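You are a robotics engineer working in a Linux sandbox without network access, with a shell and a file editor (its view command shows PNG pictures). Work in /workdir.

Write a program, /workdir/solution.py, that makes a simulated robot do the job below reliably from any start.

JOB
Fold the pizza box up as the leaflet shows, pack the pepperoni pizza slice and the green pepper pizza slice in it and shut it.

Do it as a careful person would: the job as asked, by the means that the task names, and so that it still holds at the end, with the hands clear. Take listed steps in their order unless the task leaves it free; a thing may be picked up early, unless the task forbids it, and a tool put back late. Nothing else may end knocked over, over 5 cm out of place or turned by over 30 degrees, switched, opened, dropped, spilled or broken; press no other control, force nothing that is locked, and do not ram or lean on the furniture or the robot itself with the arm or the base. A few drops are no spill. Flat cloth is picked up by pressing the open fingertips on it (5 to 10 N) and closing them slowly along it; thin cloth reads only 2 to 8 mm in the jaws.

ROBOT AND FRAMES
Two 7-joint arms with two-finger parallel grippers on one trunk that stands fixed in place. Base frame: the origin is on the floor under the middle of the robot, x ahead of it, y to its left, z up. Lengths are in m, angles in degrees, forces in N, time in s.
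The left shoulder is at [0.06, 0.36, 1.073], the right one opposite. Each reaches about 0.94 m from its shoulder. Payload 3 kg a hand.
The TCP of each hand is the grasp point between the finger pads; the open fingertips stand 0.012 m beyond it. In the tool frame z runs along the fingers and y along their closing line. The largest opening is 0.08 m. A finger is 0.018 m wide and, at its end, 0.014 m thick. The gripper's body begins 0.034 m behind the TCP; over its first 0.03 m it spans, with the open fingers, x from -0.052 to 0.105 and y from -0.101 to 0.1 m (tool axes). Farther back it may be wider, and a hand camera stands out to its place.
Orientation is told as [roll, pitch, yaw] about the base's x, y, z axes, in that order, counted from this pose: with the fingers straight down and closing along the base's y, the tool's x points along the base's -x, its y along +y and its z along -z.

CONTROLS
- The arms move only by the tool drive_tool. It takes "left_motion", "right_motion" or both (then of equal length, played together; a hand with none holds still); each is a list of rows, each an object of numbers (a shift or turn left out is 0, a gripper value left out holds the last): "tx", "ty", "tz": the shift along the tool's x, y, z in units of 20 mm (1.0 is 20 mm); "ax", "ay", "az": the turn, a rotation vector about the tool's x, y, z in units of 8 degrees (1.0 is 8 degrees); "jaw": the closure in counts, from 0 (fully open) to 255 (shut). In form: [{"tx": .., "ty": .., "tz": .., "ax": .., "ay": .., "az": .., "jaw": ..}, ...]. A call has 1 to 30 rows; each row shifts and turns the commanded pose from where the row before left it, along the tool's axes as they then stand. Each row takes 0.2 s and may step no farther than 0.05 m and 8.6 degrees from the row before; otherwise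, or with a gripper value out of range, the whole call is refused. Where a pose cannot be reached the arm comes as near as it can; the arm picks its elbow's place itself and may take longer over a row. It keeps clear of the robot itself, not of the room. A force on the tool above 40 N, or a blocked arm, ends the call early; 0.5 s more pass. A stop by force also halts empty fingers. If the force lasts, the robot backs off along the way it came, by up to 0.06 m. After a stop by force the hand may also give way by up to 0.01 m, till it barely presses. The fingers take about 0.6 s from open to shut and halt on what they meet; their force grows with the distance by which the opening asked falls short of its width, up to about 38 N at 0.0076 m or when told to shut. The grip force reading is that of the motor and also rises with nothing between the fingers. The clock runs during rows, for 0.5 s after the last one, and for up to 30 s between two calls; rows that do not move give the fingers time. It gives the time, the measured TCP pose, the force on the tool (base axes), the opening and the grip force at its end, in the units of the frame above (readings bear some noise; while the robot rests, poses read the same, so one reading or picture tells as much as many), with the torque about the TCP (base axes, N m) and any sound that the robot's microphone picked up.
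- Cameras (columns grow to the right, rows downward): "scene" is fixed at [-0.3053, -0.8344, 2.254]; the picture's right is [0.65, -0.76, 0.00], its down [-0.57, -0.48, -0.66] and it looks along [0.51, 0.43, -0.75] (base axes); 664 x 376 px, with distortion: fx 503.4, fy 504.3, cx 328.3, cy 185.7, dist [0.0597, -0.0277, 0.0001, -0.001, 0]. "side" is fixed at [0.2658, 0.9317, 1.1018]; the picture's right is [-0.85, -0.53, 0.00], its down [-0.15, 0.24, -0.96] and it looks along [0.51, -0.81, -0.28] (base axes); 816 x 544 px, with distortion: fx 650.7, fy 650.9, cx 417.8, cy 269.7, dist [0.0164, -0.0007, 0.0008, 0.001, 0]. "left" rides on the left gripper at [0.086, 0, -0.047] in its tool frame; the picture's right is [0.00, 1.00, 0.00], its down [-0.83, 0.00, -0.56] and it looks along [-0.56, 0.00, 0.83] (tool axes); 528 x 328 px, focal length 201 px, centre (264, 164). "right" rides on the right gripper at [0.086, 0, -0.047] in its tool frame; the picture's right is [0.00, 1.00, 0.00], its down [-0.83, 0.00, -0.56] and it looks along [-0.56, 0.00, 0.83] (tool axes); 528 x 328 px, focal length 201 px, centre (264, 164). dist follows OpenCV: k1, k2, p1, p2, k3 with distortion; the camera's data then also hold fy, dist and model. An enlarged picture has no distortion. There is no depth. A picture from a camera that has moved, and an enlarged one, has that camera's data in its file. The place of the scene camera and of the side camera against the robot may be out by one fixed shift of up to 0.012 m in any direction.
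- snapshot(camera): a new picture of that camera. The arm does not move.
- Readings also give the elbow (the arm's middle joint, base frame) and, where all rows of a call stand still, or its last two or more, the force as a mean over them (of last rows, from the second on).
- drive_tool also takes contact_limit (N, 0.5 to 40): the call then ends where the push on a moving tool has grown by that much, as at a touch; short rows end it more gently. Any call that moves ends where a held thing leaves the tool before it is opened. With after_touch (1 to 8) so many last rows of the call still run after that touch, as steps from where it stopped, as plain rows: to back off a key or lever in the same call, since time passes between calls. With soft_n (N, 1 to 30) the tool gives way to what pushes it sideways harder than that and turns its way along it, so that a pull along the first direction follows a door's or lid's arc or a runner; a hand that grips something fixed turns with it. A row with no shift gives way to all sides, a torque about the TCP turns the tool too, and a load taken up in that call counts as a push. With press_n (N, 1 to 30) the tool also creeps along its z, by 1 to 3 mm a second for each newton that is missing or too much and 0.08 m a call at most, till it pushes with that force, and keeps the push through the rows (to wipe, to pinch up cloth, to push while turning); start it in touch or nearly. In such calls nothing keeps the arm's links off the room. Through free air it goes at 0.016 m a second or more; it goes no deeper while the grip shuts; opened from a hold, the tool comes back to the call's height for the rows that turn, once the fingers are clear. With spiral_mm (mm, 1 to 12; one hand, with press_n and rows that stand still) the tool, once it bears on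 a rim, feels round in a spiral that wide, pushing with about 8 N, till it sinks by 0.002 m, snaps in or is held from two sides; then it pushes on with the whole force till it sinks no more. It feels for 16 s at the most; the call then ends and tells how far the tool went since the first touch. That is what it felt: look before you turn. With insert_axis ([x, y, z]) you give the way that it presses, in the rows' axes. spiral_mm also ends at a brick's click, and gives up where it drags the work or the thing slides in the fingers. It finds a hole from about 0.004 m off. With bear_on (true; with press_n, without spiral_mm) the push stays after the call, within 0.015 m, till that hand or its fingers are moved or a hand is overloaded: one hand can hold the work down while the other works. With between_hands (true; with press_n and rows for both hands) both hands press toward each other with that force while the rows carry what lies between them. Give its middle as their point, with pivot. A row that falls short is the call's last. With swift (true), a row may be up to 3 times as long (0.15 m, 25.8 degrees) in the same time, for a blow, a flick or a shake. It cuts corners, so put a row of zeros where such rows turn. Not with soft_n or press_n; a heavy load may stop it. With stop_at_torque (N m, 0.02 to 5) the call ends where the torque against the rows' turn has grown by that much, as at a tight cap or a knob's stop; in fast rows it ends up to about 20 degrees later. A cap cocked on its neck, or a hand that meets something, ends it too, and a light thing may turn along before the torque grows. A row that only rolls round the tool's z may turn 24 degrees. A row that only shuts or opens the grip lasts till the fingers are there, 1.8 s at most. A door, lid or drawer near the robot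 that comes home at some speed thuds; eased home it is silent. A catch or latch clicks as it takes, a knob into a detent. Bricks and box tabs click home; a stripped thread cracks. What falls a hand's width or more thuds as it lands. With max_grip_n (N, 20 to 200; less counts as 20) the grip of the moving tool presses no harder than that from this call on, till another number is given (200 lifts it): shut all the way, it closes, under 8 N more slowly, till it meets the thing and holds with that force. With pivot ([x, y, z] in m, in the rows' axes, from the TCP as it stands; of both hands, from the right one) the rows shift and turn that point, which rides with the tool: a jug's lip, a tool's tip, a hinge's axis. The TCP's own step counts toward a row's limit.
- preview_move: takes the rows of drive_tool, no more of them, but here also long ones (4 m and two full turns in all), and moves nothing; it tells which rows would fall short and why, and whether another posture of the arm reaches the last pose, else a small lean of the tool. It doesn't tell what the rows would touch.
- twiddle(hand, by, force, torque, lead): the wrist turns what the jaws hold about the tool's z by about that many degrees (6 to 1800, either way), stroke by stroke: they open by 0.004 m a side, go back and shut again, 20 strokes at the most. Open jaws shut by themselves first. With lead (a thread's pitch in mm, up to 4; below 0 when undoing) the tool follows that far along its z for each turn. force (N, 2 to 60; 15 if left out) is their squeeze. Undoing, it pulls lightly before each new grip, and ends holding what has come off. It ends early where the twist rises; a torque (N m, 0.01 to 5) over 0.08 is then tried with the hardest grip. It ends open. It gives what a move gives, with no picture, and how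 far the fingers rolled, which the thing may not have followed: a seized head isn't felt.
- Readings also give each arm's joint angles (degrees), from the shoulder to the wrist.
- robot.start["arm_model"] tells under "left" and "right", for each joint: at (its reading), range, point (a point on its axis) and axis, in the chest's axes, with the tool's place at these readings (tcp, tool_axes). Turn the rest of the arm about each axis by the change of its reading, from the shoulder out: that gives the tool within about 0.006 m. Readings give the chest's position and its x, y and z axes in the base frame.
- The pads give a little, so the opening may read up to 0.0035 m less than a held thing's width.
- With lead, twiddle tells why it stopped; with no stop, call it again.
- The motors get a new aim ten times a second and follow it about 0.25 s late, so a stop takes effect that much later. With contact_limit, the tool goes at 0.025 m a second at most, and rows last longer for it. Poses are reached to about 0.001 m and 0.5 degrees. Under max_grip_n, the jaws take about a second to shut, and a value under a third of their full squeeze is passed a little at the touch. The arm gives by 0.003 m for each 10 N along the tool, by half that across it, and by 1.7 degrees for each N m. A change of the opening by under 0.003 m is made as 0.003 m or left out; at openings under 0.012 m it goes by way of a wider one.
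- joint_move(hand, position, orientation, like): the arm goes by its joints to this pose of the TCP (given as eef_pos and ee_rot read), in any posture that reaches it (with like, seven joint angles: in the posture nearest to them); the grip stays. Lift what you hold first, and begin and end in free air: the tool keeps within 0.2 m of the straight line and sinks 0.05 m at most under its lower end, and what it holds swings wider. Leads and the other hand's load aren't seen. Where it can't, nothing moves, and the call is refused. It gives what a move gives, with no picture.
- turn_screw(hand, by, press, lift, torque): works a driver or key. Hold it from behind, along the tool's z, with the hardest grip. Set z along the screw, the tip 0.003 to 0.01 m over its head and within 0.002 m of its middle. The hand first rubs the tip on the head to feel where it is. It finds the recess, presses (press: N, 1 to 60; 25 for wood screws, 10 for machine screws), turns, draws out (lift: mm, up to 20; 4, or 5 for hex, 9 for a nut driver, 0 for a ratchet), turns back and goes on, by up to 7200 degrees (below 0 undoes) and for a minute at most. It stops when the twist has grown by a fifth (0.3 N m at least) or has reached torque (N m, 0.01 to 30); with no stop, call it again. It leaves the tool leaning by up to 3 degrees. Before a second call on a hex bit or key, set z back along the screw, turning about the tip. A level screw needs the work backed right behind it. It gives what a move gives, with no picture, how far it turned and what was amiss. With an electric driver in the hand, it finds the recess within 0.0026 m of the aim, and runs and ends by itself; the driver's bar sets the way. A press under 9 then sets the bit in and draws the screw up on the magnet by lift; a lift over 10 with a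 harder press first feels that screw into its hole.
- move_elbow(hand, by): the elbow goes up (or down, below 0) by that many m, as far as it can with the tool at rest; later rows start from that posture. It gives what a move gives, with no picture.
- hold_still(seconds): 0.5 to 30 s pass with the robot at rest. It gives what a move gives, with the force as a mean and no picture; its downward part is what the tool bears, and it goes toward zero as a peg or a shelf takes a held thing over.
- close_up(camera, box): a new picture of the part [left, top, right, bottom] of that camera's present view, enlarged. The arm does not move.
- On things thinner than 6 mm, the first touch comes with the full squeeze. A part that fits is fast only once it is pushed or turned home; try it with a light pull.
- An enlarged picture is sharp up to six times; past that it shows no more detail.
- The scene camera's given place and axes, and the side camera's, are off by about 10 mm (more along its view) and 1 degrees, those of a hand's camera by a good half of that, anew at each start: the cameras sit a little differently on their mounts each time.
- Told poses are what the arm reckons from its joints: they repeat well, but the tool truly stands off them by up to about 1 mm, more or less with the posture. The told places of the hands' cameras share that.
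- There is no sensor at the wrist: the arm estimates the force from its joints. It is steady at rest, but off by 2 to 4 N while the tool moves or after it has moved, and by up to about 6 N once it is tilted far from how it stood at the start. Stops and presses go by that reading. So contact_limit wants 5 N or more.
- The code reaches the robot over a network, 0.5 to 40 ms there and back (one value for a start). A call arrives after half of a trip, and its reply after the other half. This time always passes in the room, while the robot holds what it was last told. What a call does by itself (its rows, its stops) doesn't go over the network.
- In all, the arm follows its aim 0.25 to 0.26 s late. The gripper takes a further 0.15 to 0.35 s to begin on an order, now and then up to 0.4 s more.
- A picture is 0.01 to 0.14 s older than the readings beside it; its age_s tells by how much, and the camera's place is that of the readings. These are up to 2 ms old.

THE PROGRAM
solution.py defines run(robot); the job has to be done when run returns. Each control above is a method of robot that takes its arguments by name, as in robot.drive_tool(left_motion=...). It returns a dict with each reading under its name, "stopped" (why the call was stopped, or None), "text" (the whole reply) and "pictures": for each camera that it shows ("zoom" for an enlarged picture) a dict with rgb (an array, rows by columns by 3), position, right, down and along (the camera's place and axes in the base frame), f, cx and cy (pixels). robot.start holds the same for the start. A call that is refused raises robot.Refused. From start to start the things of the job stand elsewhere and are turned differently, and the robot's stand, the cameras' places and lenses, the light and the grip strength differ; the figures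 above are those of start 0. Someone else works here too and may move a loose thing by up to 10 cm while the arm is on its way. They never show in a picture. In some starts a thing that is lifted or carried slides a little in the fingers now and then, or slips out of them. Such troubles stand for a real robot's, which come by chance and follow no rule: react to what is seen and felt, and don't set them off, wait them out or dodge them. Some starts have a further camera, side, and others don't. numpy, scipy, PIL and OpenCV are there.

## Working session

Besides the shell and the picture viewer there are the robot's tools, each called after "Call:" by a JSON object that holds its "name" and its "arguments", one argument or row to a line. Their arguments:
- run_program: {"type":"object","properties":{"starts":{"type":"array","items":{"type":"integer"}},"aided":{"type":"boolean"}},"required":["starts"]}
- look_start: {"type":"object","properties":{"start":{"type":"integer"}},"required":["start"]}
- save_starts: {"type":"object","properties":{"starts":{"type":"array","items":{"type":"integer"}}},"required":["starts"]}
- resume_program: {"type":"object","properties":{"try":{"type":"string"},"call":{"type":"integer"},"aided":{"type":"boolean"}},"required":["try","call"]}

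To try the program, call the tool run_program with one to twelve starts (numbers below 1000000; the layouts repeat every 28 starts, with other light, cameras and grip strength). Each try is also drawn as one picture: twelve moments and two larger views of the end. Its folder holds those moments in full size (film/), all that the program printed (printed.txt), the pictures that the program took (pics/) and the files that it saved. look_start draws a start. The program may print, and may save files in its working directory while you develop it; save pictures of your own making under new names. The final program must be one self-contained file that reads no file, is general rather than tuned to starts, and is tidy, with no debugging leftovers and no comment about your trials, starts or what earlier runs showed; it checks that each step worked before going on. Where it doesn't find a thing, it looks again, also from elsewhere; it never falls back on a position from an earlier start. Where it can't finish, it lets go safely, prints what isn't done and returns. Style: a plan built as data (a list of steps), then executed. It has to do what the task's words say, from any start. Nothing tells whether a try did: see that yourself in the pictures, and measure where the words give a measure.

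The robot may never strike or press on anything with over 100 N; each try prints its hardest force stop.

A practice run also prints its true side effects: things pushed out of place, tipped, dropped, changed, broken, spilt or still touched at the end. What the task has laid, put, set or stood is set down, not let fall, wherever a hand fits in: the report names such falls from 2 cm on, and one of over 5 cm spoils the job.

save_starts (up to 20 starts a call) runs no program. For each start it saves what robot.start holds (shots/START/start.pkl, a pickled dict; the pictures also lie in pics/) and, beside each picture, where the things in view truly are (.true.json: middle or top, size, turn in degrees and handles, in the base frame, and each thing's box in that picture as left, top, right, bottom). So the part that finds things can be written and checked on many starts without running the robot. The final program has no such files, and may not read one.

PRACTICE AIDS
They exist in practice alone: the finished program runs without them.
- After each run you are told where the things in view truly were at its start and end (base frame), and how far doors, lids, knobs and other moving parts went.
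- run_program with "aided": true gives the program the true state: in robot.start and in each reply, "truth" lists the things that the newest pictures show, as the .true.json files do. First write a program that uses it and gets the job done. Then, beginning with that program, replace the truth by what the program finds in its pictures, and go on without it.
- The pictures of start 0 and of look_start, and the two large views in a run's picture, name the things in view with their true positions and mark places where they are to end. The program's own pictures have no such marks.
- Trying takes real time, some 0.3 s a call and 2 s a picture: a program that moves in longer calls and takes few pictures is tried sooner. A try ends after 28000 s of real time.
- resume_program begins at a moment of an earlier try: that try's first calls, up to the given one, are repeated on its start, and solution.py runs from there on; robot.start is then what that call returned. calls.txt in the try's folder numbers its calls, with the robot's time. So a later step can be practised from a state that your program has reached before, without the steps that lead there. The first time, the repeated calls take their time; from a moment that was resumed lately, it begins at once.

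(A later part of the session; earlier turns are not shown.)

Call:
{"name": "run_program", "arguments": {
  "starts": [28,31,32,33,37,39,40,44,52,53,54,55],
  "aided": true
}}

```text
start 28: the program ran to its end; ended at 1186 s after 579 calls; force stops 1, the hardest at 40 N; side effects: none; picture: runs/096_start28/film.png
truly, at the start (base frame, m): pizza box middle [0.713, 0.284, 0.741], turned -180.0 degrees; pepperoni pizza slice middle [0.77, -0.177, 0.761], turned 80.0 degrees; pizza box inside top [0.713, 0.282, 0.743], turned -180.0 degrees; green pepper pizza slice middle [0.614, -0.141, 0.761], turned 75.0 degrees; pizza box right side middle [0.598, 0.284, 0.741], turned to 0.0 degrees (shut 90.0, open 0.0); serving board middle [0.692, -0.159, 0.746], turned 77.0 degrees; pizza box right front ear middle [0.597, 0.406, 0.741], turned to -0.0 degrees (shut 90.0, open 0.0); pizza box front wall middle [0.713, 0.405, 0.741], turned to -0.0 degrees (shut 90.0, open 0.0); pizza box wall top middle [0.713, 0.432, 0.741], turned to -0.0 degrees (shut 90.0, open 0.0); pizza box lid flap middle [0.714, -0.063, 0.741], turned to 0.0 degrees (shut 90.0, open 0.0); pizza box inner wall middle [0.713, 0.459, 0.741], turned to 0.0 degrees (shut 90.0, open 0.0); pizza box right back ear middle [0.598, 0.164, 0.741], turned to 0.0 degrees (shut 90.0, open 0.0); pizza box back wall middle [0.713, 0.163, 0.741], turned to -0.0 degrees (shut 90.0, open 0.0); pizza box left side middle [0.829, 0.284, 0.741], turned to 0.0 degrees (shut 90.0, open 0.0); pizza box left front ear middle [0.828, 0.407, 0.741], turned to -0.0 degrees (shut 90.0, open 0.0); pizza box lid middle [0.714, 0.048, 0.741], turned to 0.0 degrees (shut 90.0, open 0.0)
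truly, at the end (base frame, m): pizza box middle [0.645, 0.095, 0.741], turned 86.0 degrees; pepperoni pizza slice middle [0.676, 0.092, 0.752], turned 175.0 degrees; pizza box inside top [0.643, 0.095, 0.743], turned 86.0 degrees; green pepper pizza slice middle [0.602, 0.096, 0.752], turned 175.0 degrees
truly, parts that move: pizza box right side turns from 90 (shut) to 0 (open) degrees: 0 at the start, 0 to 143.7 on the way, 89.4 at the end; pizza box right front ear turns from 90 (shut) to 0 (open) degrees: -0 at the start, -20.5 to 145.3 on the way, 89.6 at the end; pizza box front wall turns from 90 (shut) to 0 (open) degrees: -0 at the start, -0 to 90.8 on the way, 89.5 at the end; pizza box wall top turns from 90 (shut) to 0 (open) degrees: -0 at the start, -0 to 96.2 on the way, 80.2 at the end; pizza box lid flap turns from 90 (shut) to 0 (open) degrees: 0 at the start, -0.2 to 112 on the way, 89.2 at the end; pizza box inner wall turns from 90 (shut) to 0 (open) degrees: 0 at the start, 0 to 111.2 on the way, 98.8 at the end; pizza box right back ear turns from 90 (shut) to 0 (open) degrees: 0 at the start, -20.5 to 145.1 on the way, 89.4 at the end; pizza box back wall turns from 90 (shut) to 0 (open) degrees: -0 at the start, -0.6 to 90.5 on the way, 87.8 at the end

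start 31: the program ran to its end; ended at 1101 s after 545 calls; force stops 0; side effects: none; picture: runs/096_start31/film.png
truly, at the start (base frame, m): pizza box middle [0.7, 0.199, 0.741], turned -8.0 degrees; pepperoni pizza slice middle [0.737, -0.216, 0.761], turned -95.0 degrees; pizza box inside top [0.7, 0.2, 0.743], turned -8.0 degrees; green pepper pizza slice middle [0.896, -0.24, 0.761], turned -100.0 degrees; pizza box left side middle [0.585, 0.214, 0.741], turned to 0.0 degrees (shut 90.0, open 0.0); pizza box left front ear middle [0.569, 0.093, 0.741], turned to -0.0 degrees (shut 90.0, open 0.0); pizza box left back ear middle [0.602, 0.333, 0.741], turned to 0.0 degrees (shut 90.0, open 0.0); pizza box front wall middle [0.684, 0.079, 0.741], turned to -0.0 degrees (shut 90.0, open 0.0); pizza box back wall middle [0.716, 0.318, 0.741], turned to -0.0 degrees (shut 90.0, open 0.0); pizza box wall top middle [0.68, 0.052, 0.741], turned to -0.0 degrees (shut 90.0, open 0.0); pizza box inner wall middle [0.676, 0.025, 0.741], turned to 0.0 degrees (shut 90.0, open 0.0); pizza box left lid wing middle [0.627, 0.45, 0.741], turned to 0.0 degrees (shut 90.0, open 0.0); pizza box lid middle [0.731, 0.433, 0.741], turned to 0.0 degrees (shut 90.0, open 0.0); pizza box right side middle [0.815, 0.183, 0.741], turned to 0.0 degrees (shut 90.0, open 0.0); pizza box right front ear middle [0.798, 0.062, 0.741], turned to -0.0 degrees (shut 90.0, open 0.0); pizza box right back ear middle [0.83, 0.302, 0.741], turned to 0.0 degrees (shut 90.0, open 0.0)
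truly, at the end (base frame, m): pizza box middle [0.652, 0.056, 0.741], turned 86.0 degrees; pepperoni pizza slice middle [0.607, 0.059, 0.752], turned -4.0 degrees; pizza box inside top [0.65, 0.057, 0.743], turned 86.0 degrees; green pepper pizza slice middle [0.684, 0.053, 0.752], turned -4.0 degrees
truly, parts that move: pizza box left side turns from 90 (shut) to 0 (open) degrees: 0 at the start, 0 to 143.3 on the way, 89.5 at the end; pizza box left front ear turns from 90 (shut) to 0 (open) degrees: -0 at the start, -16 to 149.2 on the way, 89.6 at the end; pizza box left back ear turns from 90 (shut) to 0 (open) degrees: 0 at the start, -16.4 to 142.3 on the way, 89.5 at the end; pizza box front wall turns from 90 (shut) to 0 (open) degrees: -0 at the start, -0.1 to 91 on the way, 89.5 at the end; pizza box back wall turns from 90 (shut) to 0 (open) degrees: -0 at the start, -0.2 to 90.5 on the way, 88.3 at the end; pizza box wall top turns from 90 (shut) to 0 (open) degrees: -0 at the start, -0 to 96.8 on the way, 80.3 at the end; pizza box inner wall turns from 90 (shut) to 0 (open) degrees: 0 at the start, 0 to 110.3 on the way, 98.8 at the end; pizza box left lid wing turns from 90 (shut) to 0 (open) degrees: 0 at the start, 0 to 99.1 on the way, 87.7 at the end

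start 32: the program ran to its end; ended at 1131 s after 560 calls; force stops 0; side effects: none; picture: runs/096_start32/film.png
truly, at the start (base frame, m): pizza box middle [0.681, 0.253, 0.741], turned 29.0 degrees; pepperoni pizza slice middle [0.693, -0.055, 0.761], turned -88.0 degrees; pizza box inside top [0.68, 0.255, 0.743], turned 29.0 degrees; green pepper pizza slice middle [0.853, -0.057, 0.761], turned -93.0 degrees; pizza box left back ear middle [0.521, 0.302, 0.741], turned to 0.0 degrees (shut 90.0, open 0.0); pizza box left lid wing middle [0.471, 0.41, 0.741], turned to 0.0 degrees (shut 90.0, open 0.0); pizza box back wall middle [0.622, 0.359, 0.741], turned to -0.0 degrees (shut 90.0, open 0.0); pizza box lid middle [0.565, 0.459, 0.741], turned to 0.0 degrees (shut 90.0, open 0.0); pizza box left side middle [0.58, 0.197, 0.741], turned to 0.0 degrees (shut 90.0, open 0.0); pizza box lid flap middle [0.511, 0.556, 0.741], turned to 0.0 degrees (shut 90.0, open 0.0); pizza box right lid wing middle [0.656, 0.514, 0.741], turned to 0.0 degrees (shut 90.0, open 0.0); pizza box right back ear middle [0.723, 0.415, 0.741], turned to 0.0 degrees (shut 90.0, open 0.0); pizza box left front ear middle [0.64, 0.09, 0.741], turned to -0.0 degrees (shut 90.0, open 0.0); pizza box right side middle [0.782, 0.31, 0.741], turned to 0.0 degrees (shut 90.0, open 0.0); pizza box front wall middle [0.74, 0.148, 0.741], turned to -0.0 degrees (shut 90.0, open 0.0); pizza box wall top middle [0.754, 0.124, 0.741], turned to -0.0 degrees (shut 90.0, open 0.0)
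truly, at the end (base frame, m): pizza box middle [0.612, 0.132, 0.741], turned 86.0 degrees; pepperoni pizza slice middle [0.568, 0.134, 0.752], turned -4.0 degrees; pizza box inside top [0.611, 0.132, 0.743], turned 86.0 degrees; green pepper pizza slice middle [0.646, 0.126, 0.752], turned -4.0 degrees
truly, parts that move: pizza box left back ear turns from 90 (shut) to 0 (open) degrees: 0 at the start, -13.4 to 143 on the way, 89.5 at the end; pizza box left lid wing turns from 90 (shut) to 0 (open) degrees: 0 at the start, -0.3 to 99 on the way, 87.7 at the end; pizza box back wall turns from 90 (shut) to 0 (open) degrees: -0 at the start, -0.2 to 90.5 on the way, 88.4 at the end; pizza box lid turns from 90 (shut) to 0 (open) degrees: 0 at the start, -2.6 to 89.5 on the way, 89.5 at the end; pizza box left side turns from 90 (shut) to 0 (open) degrees: 0 at the start, 0 to 142.3 on the way, 89.6 at the end; pizza box lid flap turns from 90 (shut) to 0 (open) degrees: 0 at the start, -0.6 to 112.3 on the way, 89.9 at the end; pizza box right lid wing turns from 90 (shut) to 0 (open) degrees: 0 at the start, -0.1 to 98.9 on the way, 87.7 at the end; pizza box right back ear turns from 90 (shut) to 0 (open) degrees: 0 at the start, -11.1 to 142.3 on the way, 89.5 at the end

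start 33: the program ran to its end; ended at 1111 s after 537 calls; force stops 0; side effects: none; picture: runs/096_start33/film.png
truly, at the start (base frame, m): pizza box middle [0.66, 0.252, 0.741], turned -19.0 degrees; pepperoni pizza slice middle [0.703, -0.234, 0.761], turned -13.0 degrees; pizza box inside top [0.661, 0.254, 0.743], turned -19.0 degrees; green pepper pizza slice middle [0.747, -0.08, 0.761], turned -18.0 degrees; serving board middle [0.725, -0.157, 0.746], turned -16.0 degrees; pizza box left side middle [0.551, 0.291, 0.741], turned to 0.0 degrees (shut 90.0, open 0.0); pizza box left back ear middle [0.591, 0.404, 0.741], turned to 0.0 degrees (shut 90.0, open 0.0); pizza box back wall middle [0.7, 0.366, 0.741], turned to -0.0 degrees (shut 90.0, open 0.0); pizza box left front ear middle [0.511, 0.175, 0.741], turned to -0.0 degrees (shut 90.0, open 0.0); pizza box left lid wing middle [0.64, 0.513, 0.741], turned to 0.0 degrees (shut 90.0, open 0.0); pizza box front wall middle [0.62, 0.138, 0.741], turned to -0.0 degrees (shut 90.0, open 0.0); pizza box lid middle [0.739, 0.475, 0.741], turned to 0.0 degrees (shut 90.0, open 0.0); pizza box inner wall middle [0.602, 0.087, 0.741], turned to 0.0 degrees (shut 90.0, open 0.0); pizza box wall top middle [0.611, 0.113, 0.741], turned to -0.0 degrees (shut 90.0, open 0.0); pizza box right front ear middle [0.729, 0.099, 0.741], turned to -0.0 degrees (shut 90.0, open 0.0); pizza box right side middle [0.769, 0.214, 0.741], turned to 0.0 degrees (shut 90.0, open 0.0)
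truly, at the end (base frame, m): pizza box middle [0.622, 0.099, 0.741], turned 87.0 degrees; pepperoni pizza slice middle [0.576, 0.097, 0.752], turned -4.0 degrees; pizza box inside top [0.62, 0.099, 0.743], turned 87.0 degrees; green pepper pizza slice middle [0.653, 0.095, 0.752], turned -3.0 degrees
truly, parts that move: pizza box left side turns from 90 (shut) to 0 (open) degrees: 0 at the start, 0 to 140.3 on the way, 89.2 at the end; pizza box left back ear turns from 90 (shut) to 0 (open) degrees: 0 at the start, -12 to 145.3 on the way, 89.5 at the end; pizza box back wall turns from 90 (shut) to 0 (open) degrees: -0 at the start, -0.2 to 90.5 on the way, 88.4 at the end; pizza box left front ear turns from 90 (shut) to 0 (open) degrees: -0 at the start, -12.1 to 146 on the way, 89.6 at the end; pizza box left lid wing turns from 90 (shut) to 0 (open) degrees: 0 at the start, -0.3 to 99 on the way, 87.6 at the end; pizza box front wall turns from 90 (shut) to 0 (open) degrees: -0 at the start, -0.1 to 90.7 on the way, 89.5 at the end; pizza box lid turns from 90 (shut) to 0 (open) degrees: 0 at the start, -1.9 to 89.4 on the way, 89.4 at the end; pizza box inner wall turns from 90 (shut) to 0 (open) degrees: 0 at the start, 0 to 114.3 on the way, 99.8 at the end

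start 37: the program ran to its end; ended at 1323 s after 624 calls; force stops 0; side effects: none; picture: runs/096_start37/film.png
truly, at the start (base frame, m): pizza box middle [0.651, 0.179, 0.741], turned -22.0 degrees; pepperoni pizza slice middle [0.733, -0.26, 0.761], turned 46.0 degrees; pizza box inside top [0.652, 0.181, 0.743], turned -22.0 degrees; green pepper pizza slice middle [0.624, -0.143, 0.761], turned 41.0 degrees; serving board middle [0.678, -0.201, 0.746], turned 43.0 degrees; pizza box left side middle [0.544, 0.223, 0.741], turned to 0.0 degrees (shut 90.0, open 0.0); pizza box left back ear middle [0.589, 0.334, 0.741], turned to 0.0 degrees (shut 90.0, open 0.0); pizza box left front ear middle [0.498, 0.11, 0.741], turned to -0.0 degrees (shut 90.0, open 0.0); pizza box back wall middle [0.697, 0.291, 0.741], turned to -0.0 degrees (shut 90.0, open 0.0); pizza box front wall middle [0.606, 0.068, 0.741], turned to -0.0 degrees (shut 90.0, open 0.0); pizza box inner wall middle [0.585, 0.017, 0.741], turned to 0.0 degrees (shut 90.0, open 0.0); pizza box wall top middle [0.595, 0.042, 0.741], turned to -0.0 degrees (shut 90.0, open 0.0); pizza box right front ear middle [0.712, 0.023, 0.741], turned to -0.0 degrees (shut 90.0, open 0.0); pizza box right side middle [0.758, 0.136, 0.741], turned to 0.0 degrees (shut 90.0, open 0.0); pizza box left lid wing middle [0.643, 0.441, 0.741], turned to 0.0 degrees (shut 90.0, open 0.0); pizza box right back ear middle [0.803, 0.247, 0.741], turned to 0.0 degrees (shut 90.0, open 0.0)
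truly, at the end (base frame, m): pizza box middle [0.641, 0.097, 0.741], turned 88.0 degrees; pepperoni pizza slice middle [0.673, 0.094, 0.752], turned 178.0 degrees; pizza box inside top [0.64, 0.097, 0.743], turned 88.0 degrees; green pepper pizza slice middle [0.595, 0.095, 0.752], turned 178.0 degrees
truly, parts that move: pizza box left side turns from 90 (shut) to 0 (open) degrees: 0 at the start, 0 to 139.2 on the way, 89.4 at the end; pizza box left back ear turns from 90 (shut) to 0 (open) degrees: 0 at the start, -9.7 to 144.5 on the way, 89.4 at the end; pizza box left front ear turns from 90 (shut) to 0 (open) degrees: -0 at the start, -9.7 to 146.2 on the way, 89.6 at the end; pizza box back wall turns from 90 (shut) to 0 (open) degrees: -0 at the start, -0.2 to 90.5 on the way, 87.8 at the end; pizza box front wall turns from 90 (shut) to 0 (open) degrees: -0 at the start, -0.1 to 90.8 on the way, 89.5 at the end; pizza box inner wall turns from 90 (shut) to 0 (open) degrees: 0 at the start, 0 to 115.1 on the way, 99.6 at the end; pizza box wall top turns from 90 (shut) to 0 (open) degrees: -0 at the start, -0 to 91.4 on the way, 79.4 at the end; pizza box right front ear turns from 90 (shut) to 0 (open) degrees: -0 at the start, -11.5 to 146.2 on the way, 89.6 at the end

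start 39: the program ran to its end; ended at 1023 s after 499 calls; force stops 0; side effects: none; picture: runs/096_start39/film.png
truly, at the start (base frame, m): pizza box middle [0.692, 0.393, 0.741], turned 8.0 degrees; pepperoni pizza slice middle [0.841, -0.092, 0.761], turned 151.0 degrees; pizza box inside top [0.692, 0.395, 0.743], turned 8.0 degrees; green pepper pizza slice middle [0.756, -0.227, 0.761], turned 146.0 degrees; pizza box left side middle [0.578, 0.377, 0.741], turned to 0.0 degrees (shut 90.0, open 0.0); pizza box left front ear middle [0.595, 0.256, 0.741], turned to -0.0 degrees (shut 90.0, open 0.0); pizza box left back ear middle [0.561, 0.496, 0.741], turned to 0.0 degrees (shut 90.0, open 0.0); pizza box front wall middle [0.709, 0.273, 0.741], turned to -0.0 degrees (shut 90.0, open 0.0); pizza box wall top middle [0.713, 0.246, 0.741], turned to -0.0 degrees (shut 90.0, open 0.0); pizza box inner wall middle [0.717, 0.22, 0.741], turned to 0.0 degrees (shut 90.0, open 0.0); pizza box back wall middle [0.675, 0.513, 0.741], turned to -0.0 degrees (shut 90.0, open 0.0); pizza box left lid wing middle [0.554, 0.615, 0.741], turned to 0.0 degrees (shut 90.0, open 0.0)
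truly, at the end (base frame, m): pizza box middle [0.652, 0.06, 0.741], turned 85.0 degrees; pepperoni pizza slice middle [0.841, -0.092, 0.761], turned 151.0 degrees; pizza box inside top [0.65, 0.061, 0.743], turned 85.0 degrees; green pepper pizza slice middle [0.606, 0.062, 0.752], turned 175.0 degrees; pizza box right lid wing middle [0.454, 0.175, 0.834], turned to 57.3 degrees (shut 90.0, open 0.0)
truly, parts that move: pizza box left side turns from 90 (shut) to 0 (open) degrees: 0 at the start, 0 to 138.9 on the way, 89.8 at the end; pizza box left front ear turns from 90 (shut) to 0 (open) degrees: -0 at the start, -9.2 to 144.3 on the way, 89.6 at the end; pizza box left back ear turns from 90 (shut) to 0 (open) degrees: 0 at the start, -9.2 to 143.4 on the way, 85.2 at the end; pizza box front wall turns from 90 (shut) to 0 (open) degrees: -0 at the start, -0.1 to 90.7 on the way, 89.5 at the end; pizza box wall top turns from 90 (shut) to 0 (open) degrees: -0 at the start, -0 to 96.3 on the way, 80.3 at the end; pizza box inner wall turns from 90 (shut) to 0 (open) degrees: 0 at the start, 0 to 106.7 on the way, 98.7 at the end; pizza box back wall turns from 90 (shut) to 0 (open) degrees: -0 at the start, -0.3 to 90.4 on the way, 34.4 at the end; pizza box left lid wing turns from 90 (shut) to 0 (open) degrees: 0 at the start, -0.1 to 99.2 on the way, 57.6 at the end

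start 40: the program ran to its end; ended at 1073 s after 517 calls; force stops 0; side effects: none; picture: runs/096_start40/film.png
truly, at the start (base frame, m): pizza box middle [0.723, 0.166, 0.741], turned -1.0 degrees; pepperoni pizza slice middle [0.71, -0.19, 0.761], turned 144.0 degrees; pizza box inside top [0.723, 0.168, 0.743], turned -1.0 degrees; green pepper pizza slice middle [0.609, -0.314, 0.761], turned 139.0 degrees; pizza box left back ear middle [0.609, 0.288, 0.741], turned to 0.0 degrees (shut 90.0, open 0.0); pizza box left lid wing middle [0.621, 0.407, 0.741], turned to 0.0 degrees (shut 90.0, open 0.0); pizza box left side middle [0.607, 0.168, 0.741], turned to 0.0 degrees (shut 90.0, open 0.0); pizza box back wall middle [0.725, 0.287, 0.741], turned to -0.0 degrees (shut 90.0, open 0.0); pizza box lid middle [0.727, 0.402, 0.741], turned to 0.0 degrees (shut 90.0, open 0.0); pizza box lid flap middle [0.729, 0.513, 0.741], turned to 0.0 degrees (shut 90.0, open 0.0); pizza box right back ear middle [0.84, 0.284, 0.741], turned to 0.0 degrees (shut 90.0, open 0.0); pizza box left front ear middle [0.605, 0.046, 0.741], turned to -0.0 degrees (shut 90.0, open 0.0); pizza box right lid wing middle [0.833, 0.404, 0.741], turned to 0.0 degrees (shut 90.0, open 0.0); serving board middle [0.659, -0.252, 0.746], turned 141.0 degrees; pizza box right side middle [0.838, 0.164, 0.741], turned to 0.0 degrees (shut 90.0, open 0.0); pizza box front wall middle [0.721, 0.045, 0.741], turned to -0.0 degrees (shut 90.0, open 0.0)
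truly, at the end (base frame, m): pizza box middle [0.632, 0.09, 0.741], turned 86.0 degrees; pepperoni pizza slice middle [0.663, 0.084, 0.752], turned 176.0 degrees; pizza box inside top [0.63, 0.09, 0.743], turned 86.0 degrees; green pepper pizza slice middle [0.586, 0.092, 0.752], turned 176.0 degrees
truly, parts that move: pizza box left back ear turns from 90 (shut) to 0 (open) degrees: 0 at the start, -12.8 to 142.7 on the way, 89.5 at the end; pizza box left lid wing turns from 90 (shut) to 0 (open) degrees: 0 at the start, 0 to 99.4 on the way, 87.7 at the end; pizza box left side turns from 90 (shut) to 0 (open) degrees: 0 at the start, 0 to 140.7 on the way, 89.6 at the end; pizza box back wall turns from 90 (shut) to 0 (open) degrees: -0 at the start, -0.2 to 90.5 on the way, 88.7 at the end; pizza box lid turns from 90 (shut) to 0 (open) degrees: 0 at the start, -1.8 to 89.2 on the way, 89.2 at the end; pizza box lid flap turns from 90 (shut) to 0 (open) degrees: 0 at the start, 0 to 112.4 on the way, 90.3 at the end; pizza box right back ear turns from 90 (shut) to 0 (open) degrees: 0 at the start, -14.2 to 142.1 on the way, 89.5 at the end; pizza box left front ear turns from 90 (shut) to 0 (open) degrees: -0 at the start, -12.9 to 147.6 on the way, 89.6 at the end

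start 44: the program ran to its end; ended at 1217 s after 579 calls; force stops 0; side effects: none; picture: runs/096_start44/film.png
truly, at the start (base frame, m): pizza box middle [0.57, 0.302, 0.741], turned -8.0 degrees; pepperoni pizza slice middle [0.789, -0.085, 0.761], turned 75.0 degrees; pizza box inside top [0.571, 0.303, 0.743], turned -8.0 degrees; green pepper pizza slice middle [0.637, -0.034, 0.761], turned 70.0 degrees; pizza box left side middle [0.456, 0.317, 0.741], turned to 0.0 degrees (shut 90.0, open 0.0); pizza box left front ear middle [0.439, 0.196, 0.741], turned to -0.0 degrees (shut 90.0, open 0.0); pizza box left back ear middle [0.473, 0.436, 0.741], turned to 0.0 degrees (shut 90.0, open 0.0); pizza box front wall middle [0.554, 0.182, 0.741], turned to -0.0 degrees (shut 90.0, open 0.0); pizza box back wall middle [0.587, 0.421, 0.741], turned to -0.0 degrees (shut 90.0, open 0.0); pizza box wall top middle [0.55, 0.155, 0.741], turned to -0.0 degrees (shut 90.0, open 0.0); pizza box inner wall middle [0.546, 0.128, 0.741], turned to 0.0 degrees (shut 90.0, open 0.0); pizza box left lid wing middle [0.498, 0.553, 0.741], turned to 0.0 degrees (shut 90.0, open 0.0); serving board middle [0.713, -0.059, 0.746], turned 72.0 degrees; pizza box right side middle [0.685, 0.286, 0.741], turned to 0.0 degrees (shut 90.0, open 0.0); pizza box lid middle [0.603, 0.536, 0.741], turned to 0.0 degrees (shut 90.0, open 0.0); pizza box right front ear middle [0.668, 0.164, 0.741], turned to -0.0 degrees (shut 90.0, open 0.0)
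truly, at the end (base frame, m): pizza box middle [0.582, 0.15, 0.741], turned 85.0 degrees; pepperoni pizza slice middle [0.612, 0.142, 0.752], turned 175.0 degrees; pizza box inside top [0.58, 0.15, 0.743], turned 85.0 degrees; green pepper pizza slice middle [0.535, 0.15, 0.752], turned 175.0 degrees; pizza box right back ear middle [0.494, 0.222, 0.766], turned to 89.4 degrees (shut 90.0, open 0.0)
truly, parts that move: pizza box left side turns from 90 (shut) to 0 (open) degrees: 0 at the start, 0 to 144.1 on the way, 89.6 at the end; pizza box left front ear turns from 90 (shut) to 0 (open) degrees: -0 at the start, -18 to 146.1 on the way, 89.6 at the end; pizza box left back ear turns from 90 (shut) to 0 (open) degrees: 0 at the start, -18.4 to 141.7 on the way, 89.4 at the end; pizza box front wall turns from 90 (shut) to 0 (open) degrees: -0 at the start, -0.1 to 90.7 on the way, 89.5 at the end; pizza box back wall turns from 90 (shut) to 0 (open) degrees: -0 at the start, -0.2 to 90.6 on the way, 87.5 at the end; pizza box wall top turns from 90 (shut) to 0 (open) degrees: -0 at the start, -0 to 92.8 on the way, 79.4 at the end; pizza box inner wall turns from 90 (shut) to 0 (open) degrees: 0 at the start, 0 to 111.7 on the way, 99.6 at the end; pizza box left lid wing turns from 90 (shut) to 0 (open) degrees: 0 at the start, -0.2 to 98.5 on the way, 87.7 at the end

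start 52: the program ran to its end; ended at 1241 s after 571 calls; force stops 0; side effects: none; picture: runs/096_start52/film.png
truly, at the start (base frame, m): pizza box middle [0.616, 0.134, 0.741], turned -3.0 degrees; pepperoni pizza slice middle [0.591, -0.345, 0.761], turned 1.0 degrees; pizza box inside top [0.616, 0.136, 0.743], turned -3.0 degrees; green pepper pizza slice middle [0.598, -0.185, 0.761], turned -4.0 degrees; pizza box left side middle [0.5, 0.14, 0.741], turned to 0.0 degrees (shut 90.0, open 0.0); pizza box left back ear middle [0.507, 0.26, 0.741], turned to 0.0 degrees (shut 90.0, open 0.0); pizza box back wall middle [0.622, 0.255, 0.741], turned to -0.0 degrees (shut 90.0, open 0.0); pizza box left front ear middle [0.495, 0.017, 0.741], turned to -0.0 degrees (shut 90.0, open 0.0); pizza box left lid wing middle [0.522, 0.378, 0.741], turned to 0.0 degrees (shut 90.0, open 0.0); pizza box front wall middle [0.61, 0.013, 0.741], turned to -0.0 degrees (shut 90.0, open 0.0); pizza box lid middle [0.628, 0.37, 0.741], turned to 0.0 degrees (shut 90.0, open 0.0); pizza box wall top middle [0.609, -0.014, 0.741], turned to -0.0 degrees (shut 90.0, open 0.0); pizza box right side middle [0.732, 0.128, 0.741], turned to 0.0 degrees (shut 90.0, open 0.0); pizza box right back ear middle [0.737, 0.249, 0.741], turned to 0.0 degrees (shut 90.0, open 0.0); pizza box inner wall middle [0.607, -0.041, 0.741], turned to 0.0 degrees (shut 90.0, open 0.0); pizza box right lid wing middle [0.733, 0.368, 0.741], turned to 0.0 degrees (shut 90.0, open 0.0)
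truly, at the end (base frame, m): pizza box middle [0.64, 0.096, 0.741], turned 88.0 degrees; pepperoni pizza slice middle [0.594, 0.094, 0.752], turned -2.0 degrees; pizza box inside top [0.638, 0.097, 0.743], turned 88.0 degrees; green pepper pizza slice middle [0.672, 0.093, 0.752], turned -2.0 degrees
truly, parts that move: pizza box left side turns from 90 (shut) to 0 (open) degrees: 0 at the start, 0 to 139 on the way, 89.4 at the end; pizza box left back ear turns from 90 (shut) to 0 (open) degrees: 0 at the start, -9.3 to 144.2 on the way, 89.4 at the end; pizza box back wall turns from 90 (shut) to 0 (open) degrees: -0 at the start, -0.3 to 90.5 on the way, 87.5 at the end; pizza box left front ear turns from 90 (shut) to 0 (open) degrees: -0 at the start, -9.4 to 147.5 on the way, 89.6 at the end; pizza box left lid wing turns from 90 (shut) to 0 (open) degrees: 0 at the start, 0 to 98.9 on the way, 87.6 at the end; pizza box front wall turns from 90 (shut) to 0 (open) degrees: -0 at the start, -0.1 to 90.8 on the way, 89.5 at the end; pizza box lid turns from 90 (shut) to 0 (open) degrees: 0 at the start, -2.6 to 90.1 on the way, 90.1 at the end; pizza box wall top turns from 90 (shut) to 0 (open) degrees: -0 at the start, -0 to 96.7 on the way, 80.3 at the end

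start 53: the program ran to its end; ended at 1103 s after 539 calls; force stops 1, the hardest at 40 N; side effects: none; picture: runs/096_start53/film.png
truly, at the start (base frame, m): pizza box middle [0.703, 0.151, 0.741], turned 0.0 degrees; pepperoni pizza slice middle [0.754, -0.128, 0.761], turned 89.0 degrees; pizza box inside top [0.703, 0.152, 0.743], turned 0.0 degrees; green pepper pizza slice middle [0.594, -0.118, 0.761], turned 84.0 degrees; pizza box left side middle [0.587, 0.151, 0.741], turned to 0.0 degrees (shut 90.0, open 0.0); pizza box left back ear middle [0.587, 0.271, 0.741], turned to 0.0 degrees (shut 90.0, open 0.0); serving board middle [0.674, -0.123, 0.746], turned 86.0 degrees; pizza box left front ear middle [0.587, 0.029, 0.741], turned to -0.0 degrees (shut 90.0, open 0.0); pizza box back wall middle [0.703, 0.272, 0.741], turned to -0.0 degrees (shut 90.0, open 0.0); pizza box left lid wing middle [0.597, 0.39, 0.741], turned to 0.0 degrees (shut 90.0, open 0.0); pizza box front wall middle [0.703, 0.03, 0.741], turned to -0.0 degrees (shut 90.0, open 0.0); pizza box lid middle [0.703, 0.387, 0.741], turned to 0.0 degrees (shut 90.0, open 0.0); pizza box wall top middle [0.702, 0.003, 0.741], turned to -0.0 degrees (shut 90.0, open 0.0); pizza box inner wall middle [0.702, -0.024, 0.741], turned to 0.0 degrees (shut 90.0, open 0.0); pizza box right side middle [0.818, 0.151, 0.741], turned to 0.0 degrees (shut 90.0, open 0.0); pizza box right back ear middle [0.818, 0.271, 0.741], turned to 0.0 degrees (shut 90.0, open 0.0)
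truly, at the end (base frame, m): pizza box middle [0.624, 0.119, 0.741], turned 84.0 degrees; pepperoni pizza slice middle [0.656, 0.113, 0.752], turned 173.0 degrees; pizza box inside top [0.622, 0.119, 0.743], turned 84.0 degrees; green pepper pizza slice middle [0.579, 0.121, 0.752], turned 174.0 degrees
truly, parts that move: pizza box left side turns from 90 (shut) to 0 (open) degrees: 0 at the start, 0 to 138.9 on the way, 89.4 at the end; pizza box left back ear turns from 90 (shut) to 0 (open) degrees: 0 at the start, -9 to 144.1 on the way, 89.5 at the end; pizza box left front ear turns from 90 (shut) to 0 (open) degrees: -0 at the start, -9 to 147.4 on the way, 89.6 at the end; pizza box back wall turns from 90 (shut) to 0 (open) degrees: -0 at the start, -0.2 to 90.5 on the way, 88.2 at the end; pizza box left lid wing turns from 90 (shut) to 0 (open) degrees: 0 at the start, -0.1 to 99.3 on the way, 87.6 at the end; pizza box front wall turns from 90 (shut) to 0 (open) degrees: -0 at the start, -0.1 to 90.7 on the way, 89.5 at the end; pizza box lid turns from 90 (shut) to 0 (open) degrees: 0 at the start, -1.8 to 89.6 on the way, 89.6 at the end; pizza box wall top turns from 90 (shut) to 0 (open) degrees: -0 at the start, -0 to 87.3 on the way, 79 at the end

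start 54: the program ran to its end; ended at 1087 s after 529 calls; force stops 0; side effects: none; picture: runs/096_start54/film.png
truly, at the start (base frame, m): pizza box middle [0.699, 0.178, 0.741], turned 38.0 degrees; pepperoni pizza slice middle [0.668, -0.2, 0.761], turned -60.0 degrees; pizza box inside top [0.698, 0.18, 0.743], turned 38.0 degrees; green pepper pizza slice middle [0.812, -0.129, 0.761], turned -65.0 degrees; pizza box lid middle [0.554, 0.365, 0.741], turned to 0.0 degrees (shut 90.0, open 0.0); pizza box left lid wing middle [0.469, 0.303, 0.741], turned to 0.0 degrees (shut 90.0, open 0.0); pizza box back wall middle [0.625, 0.274, 0.741], turned to -0.0 degrees (shut 90.0, open 0.0); pizza box left back ear middle [0.534, 0.203, 0.741], turned to 0.0 degrees (shut 90.0, open 0.0); pizza box right lid wing middle [0.636, 0.432, 0.741], turned to 0.0 degrees (shut 90.0, open 0.0); pizza box lid flap middle [0.486, 0.453, 0.741], turned to 0.0 degrees (shut 90.0, open 0.0); serving board middle [0.74, -0.164, 0.746], turned -63.0 degrees; pizza box right back ear middle [0.717, 0.344, 0.741], turned to 0.0 degrees (shut 90.0, open 0.0); pizza box left front ear middle [0.682, 0.011, 0.741], turned to -0.0 degrees (shut 90.0, open 0.0); pizza box left side middle [0.607, 0.108, 0.741], turned to 0.0 degrees (shut 90.0, open 0.0); pizza box right side middle [0.79, 0.249, 0.741], turned to 0.0 degrees (shut 90.0, open 0.0); pizza box inner wall middle [0.806, 0.04, 0.741], turned to 0.0 degrees (shut 90.0, open 0.0)
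truly, at the end (base frame, m): pizza box middle [0.632, 0.086, 0.741], turned 86.0 degrees; pepperoni pizza slice middle [0.587, 0.086, 0.752], turned -4.0 degrees; pizza box inside top [0.63, 0.087, 0.743], turned 86.0 degrees; green pepper pizza slice middle [0.665, 0.083, 0.752], turned -4.0 degrees
truly, parts that move: pizza box lid turns from 90 (shut) to 0 (open) degrees: 0 at the start, -2.1 to 89.7 on the way, 89.7 at the end; pizza box left lid wing turns from 90 (shut) to 0 (open) degrees: 0 at the start, 0 to 99.3 on the way, 87.6 at the end; pizza box back wall turns from 90 (shut) to 0 (open) degrees: -0 at the start, -0.3 to 90.5 on the way, 88.4 at the end; pizza box left back ear turns from 90 (shut) to 0 (open) degrees: 0 at the start, -6.6 to 145.9 on the way, 89.5 at the end; pizza box right lid wing turns from 90 (shut) to 0 (open) degrees: 0 at the start, -0.3 to 99 on the way, 87.6 at the end; pizza box lid flap turns from 90 (shut) to 0 (open) degrees: 0 at the start, 0 to 112.3 on the way, 89.8 at the end; pizza box right back ear turns from 90 (shut) to 0 (open) degrees: 0 at the start, -10.4 to 142.4 on the way, 89.5 at the end; pizza box left front ear turns from 90 (shut) to 0 (open) degrees: -0 at the start, -6.6 to 143.5 on the way, 89.6 at the end

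start 55: the program ran to its end; ended at 1062 s after 519 calls; force stops 0; side effects: none; picture: runs/096_start55/film.png
truly, at the start (base frame, m): pizza box middle [0.663, 0.161, 0.741], turned 3.0 degrees; pepperoni pizza slice middle [0.778, -0.101, 0.761], turned 121.0 degrees; pizza box inside top [0.663, 0.163, 0.743], turned 3.0 degrees; green pepper pizza slice middle [0.636, -0.175, 0.761], turned 116.0 degrees; pizza box left back ear middle [0.542, 0.276, 0.741], turned to 0.0 degrees (shut 90.0, open 0.0); pizza box left lid wing middle [0.546, 0.396, 0.741], turned to 0.0 degrees (shut 90.0, open 0.0); pizza box left side middle [0.547, 0.156, 0.741], turned to 0.0 degrees (shut 90.0, open 0.0); pizza box back wall middle [0.657, 0.282, 0.741], turned to -0.0 degrees (shut 90.0, open 0.0); serving board middle [0.707, -0.138, 0.746], turned 118.0 degrees; pizza box lid middle [0.652, 0.397, 0.741], turned to 0.0 degrees (shut 90.0, open 0.0); pizza box left front ear middle [0.553, 0.034, 0.741], turned to -0.0 degrees (shut 90.0, open 0.0); pizza box inner wall middle [0.671, -0.014, 0.741], turned to 0.0 degrees (shut 90.0, open 0.0); pizza box wall top middle [0.67, 0.013, 0.741], turned to -0.0 degrees (shut 90.0, open 0.0); pizza box front wall middle [0.668, 0.04, 0.741], turned to -0.0 degrees (shut 90.0, open 0.0); pizza box lid flap middle [0.647, 0.508, 0.741], turned to 0.0 degrees (shut 90.0, open 0.0); pizza box right back ear middle [0.773, 0.286, 0.741], turned to 0.0 degrees (shut 90.0, open 0.0)
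truly, at the end (base frame, m): pizza box middle [0.612, 0.122, 0.741], turned 84.0 degrees; pepperoni pizza slice middle [0.643, 0.116, 0.752], turned 174.0 degrees; pizza box inside top [0.61, 0.122, 0.743], turned 84.0 degrees; green pepper pizza slice middle [0.566, 0.125, 0.752], turned 174.0 degrees
truly, parts that move: pizza box left back ear turns from 90 (shut) to 0 (open) degrees: 0 at the start, -11.1 to 142.4 on the way, 89.5 at the end; pizza box left lid wing turns from 90 (shut) to 0 (open) degrees: 0 at the start, -0.2 to 99.4 on the way, 87.7 at the end; pizza box left side turns from 90 (shut) to 0 (open) degrees: 0 at the start, 0 to 139.9 on the way, 89.6 at the end; pizza box back wall turns from 90 (shut) to 0 (open) degrees: -0 at the start, -0.2 to 90.5 on the way, 88.6 at the end; pizza box lid turns from 90 (shut) to 0 (open) degrees: 0 at the start, -1.5 to 88.9 on the way, 88.9 at the end; pizza box left front ear turns from 90 (shut) to 0 (open) degrees: -0 at the start, -11.1 to 147 on the way, 89.6 at the end; pizza box inner wall turns from 90 (shut) to 0 (open) degrees: 0 at the start, 0 to 117.5 on the way, 99.8 at the end; pizza box wall top turns from 90 (shut) to 0 (open) degrees: -0 at the start, -0 to 90.7 on the way, 79.2 at the end
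```

```bash
cd /workdir && dev/sum.sh 12
```

```text
== 096_start28 OK 1642 s; worst look 2.6
   [19 one side] STOP 77 drive_tool stopped in row 4 (left hand): the force on the tool passed i [(array([-3., -0., -0.]), 56.9)]
   [19 one side] Could not fold up one side: stopped in row 4 (left hand): the force on the tool passed its limit at 40 N (the readings are from after the stop); the c
   [416 left wing] Could not bend the lid's left wing: a pose was out of reach.
== 096_start31 OK 1539 s; worst look 2.6
== 096_start32 OK 1547 s; worst look 2.6
   [89 other side] LOOK 174 l [504. 270.  -3.] moved 25.0 err [0.2 1.3 0.2] [69  0] Lbear=-2 Lside=86 Rbear=-2 Rfear=-2 Rside=84 | Lside=84 Rside=83
== 096_start33 OK 1552 s; worst look 2.5
   [184 back ears] LOOK 200 l [609. 131.   0.] moved 1.7 err [-0.7 -1.2 -0.4] [60  6] Lfear=-2 Lside=84 Rbear=-2 Rfear=-2 Rside=85 | Lside=83 Rside=84
== 096_start37 OK 1731 s; worst look 2.7
   [19 one side] LOOK 88 l [684. 172. -18.] moved 29.9 err [-1.2 -0.3 -0.3] [118   0] Lbear=-4 Lside=84 | Lside=83
   [394 left wing] SHORT 421 right hand out of reach, approached as far as the arm can: row 5 (row 5: joint 4, 5 at its end (1 is at the shoulder); short by 0.013 m and 
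   [394 left wing] Could not bend the lid's left wing: a pose was out of reach.
   [394 left wing] SHORT 424 right hand out of reach, approached as far as the arm can: row 4 (row 4: joint 4, 5 at its end (1 is at the shoulder); short by 0.01 m and 0
   [394 left wing] While backing off: a pose was out of reach.
   [436 left wing] SHORT 444 right hand out of reach, approached as far as the arm can: row 4 (row 4: joint 5 at its end (1 is at the shoulder); short by 0.007 m and 0.0
   [436 left wing] Could not bend the lid's left wing: a pose was out of reach.
   [457 left wing] SHORT 465 right hand out of reach, approached as far as the arm can: row 5 (row 5: joint 4, 5 at its end (1 is at the shoulder); short by 0.013 m and 
   [457 left wing] Could not bend the lid's left wing: a pose was out of reach.
   [457 left wing] SHORT 468 right hand out of reach, approached as far as the arm can: row 4 (row 4: joint 4, 5 at its end (1 is at the shoulder); short by 0.01 m and 0
   [457 left wing] While backing off: a pose was out of reach.
== 096_start39 ? 1442 s; worst look 2.4
   [445 other slice] Could not pack the other slice: a pose was out of reach.
   [457 other slice] Could not pack the other slice: a pose was out of reach.
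   [469 other slice] Could not pack the other slice: a pose was out of reach.
   [481 other slice] Could not pack the other slice: a pose was out of reach.
   [491 other slice] Not done: pack the other slice; swing the lid over with its wings inside; shut the lid with its flap inside.
== 096_start40 OK 1480 s; worst look 1.4
   [184 back ears] LOST 205 right [18  1] Lside=84 Rside=84
   [184 back ears] Could not fold in the back ears: the box is not where it was.
   [214 back ears] LOOK 218 r [602. 150.   2.] moved 1.2 err [0.4 0.6 0.2] [30  0] Lside=85 Rside=84 | Lside=84 Rside=84
== 096_start44 OK 1628 s; worst look 2.0
   [393 left wing] SHORT 420 right hand out of reach, approached as far as the arm can: row 4 (row 4: joint 5 at its end (1 is at the shoulder); short by 0.013 m and 1.0
   [393 left wing] Could not bend the lid's left wing: a pose was out of reach.
== 096_start52 OK 1680 s; worst look 2.6
   [361 left wing] SHORT 372 right hand out of reach, approached as far as the arm can: row 2 (row 2: joint 5 at its end (1 is at the shoulder); short by 0.008 m and 0.0
   [361 left wing] Could not bend the lid's left wing: a pose was out of reach.
   [385 left wing] SHORT 393 right hand out of reach, approached as far as the arm can: row 4 (row 4: joint 5 at its end (1 is at the shoulder); short by 0.026 m and 1.0
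   [385 left wing] Could not bend the lid's left wing: a pose was out of reach.
   [406 left wing] SHORT 414 right hand out of reach, approached as far as the arm can: row 3 (row 3: joint 5 at its end (1 is at the shoulder); short by 0.007 m and 0.0
   [406 left wing] Could not bend the lid's left wing: a pose was out of reach.
== 096_start53 OK 1539 s; worst look 1.9
   [19 one side] STOP 30 drive_tool stopped in row 1 (left hand): the force on the tool passed i [(array([-2.,  1.,  2.]), 75.6)]
   [19 one side] Could not fold up one side: stopped in row 1 (left hand): the force on the tool passed its limit at 40 N (the readings are from after the stop); the c
== 096_start54 OK 1522 s; worst look 2.2
   [88 other side] LOOK 173 l [535. 161.  -1.] moved 25.7 err [-0.1  0.5  0.1] [75  0] Lside=82 Rbear=-2 Rfear=-2 Rside=84 | Lside=81 Rside=83
   [184 back ears] LOST 194 left [133  23] Lside=81 Rside=83
   [184 back ears] Could not fold in the back ears: the box is not where it was.
   [207 back ears] LOOK 209 l [535. 151.  -0.] moved 11.0 err [-0.7  1.   0.1] [169   0] Lside=82 Rside=83 | Lside=81 Rside=83
   [209 back ears] LOOK 220 l [535. 151.  -1.] moved 1.0 err [-0.3  1.  -0.1] [158  22] Lside=81 Rbear=-2 Rfear=-2 Rside=84 | Lside=81 Rside=83
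== 096_start55 OK 1506 s; worst look 2.0
```

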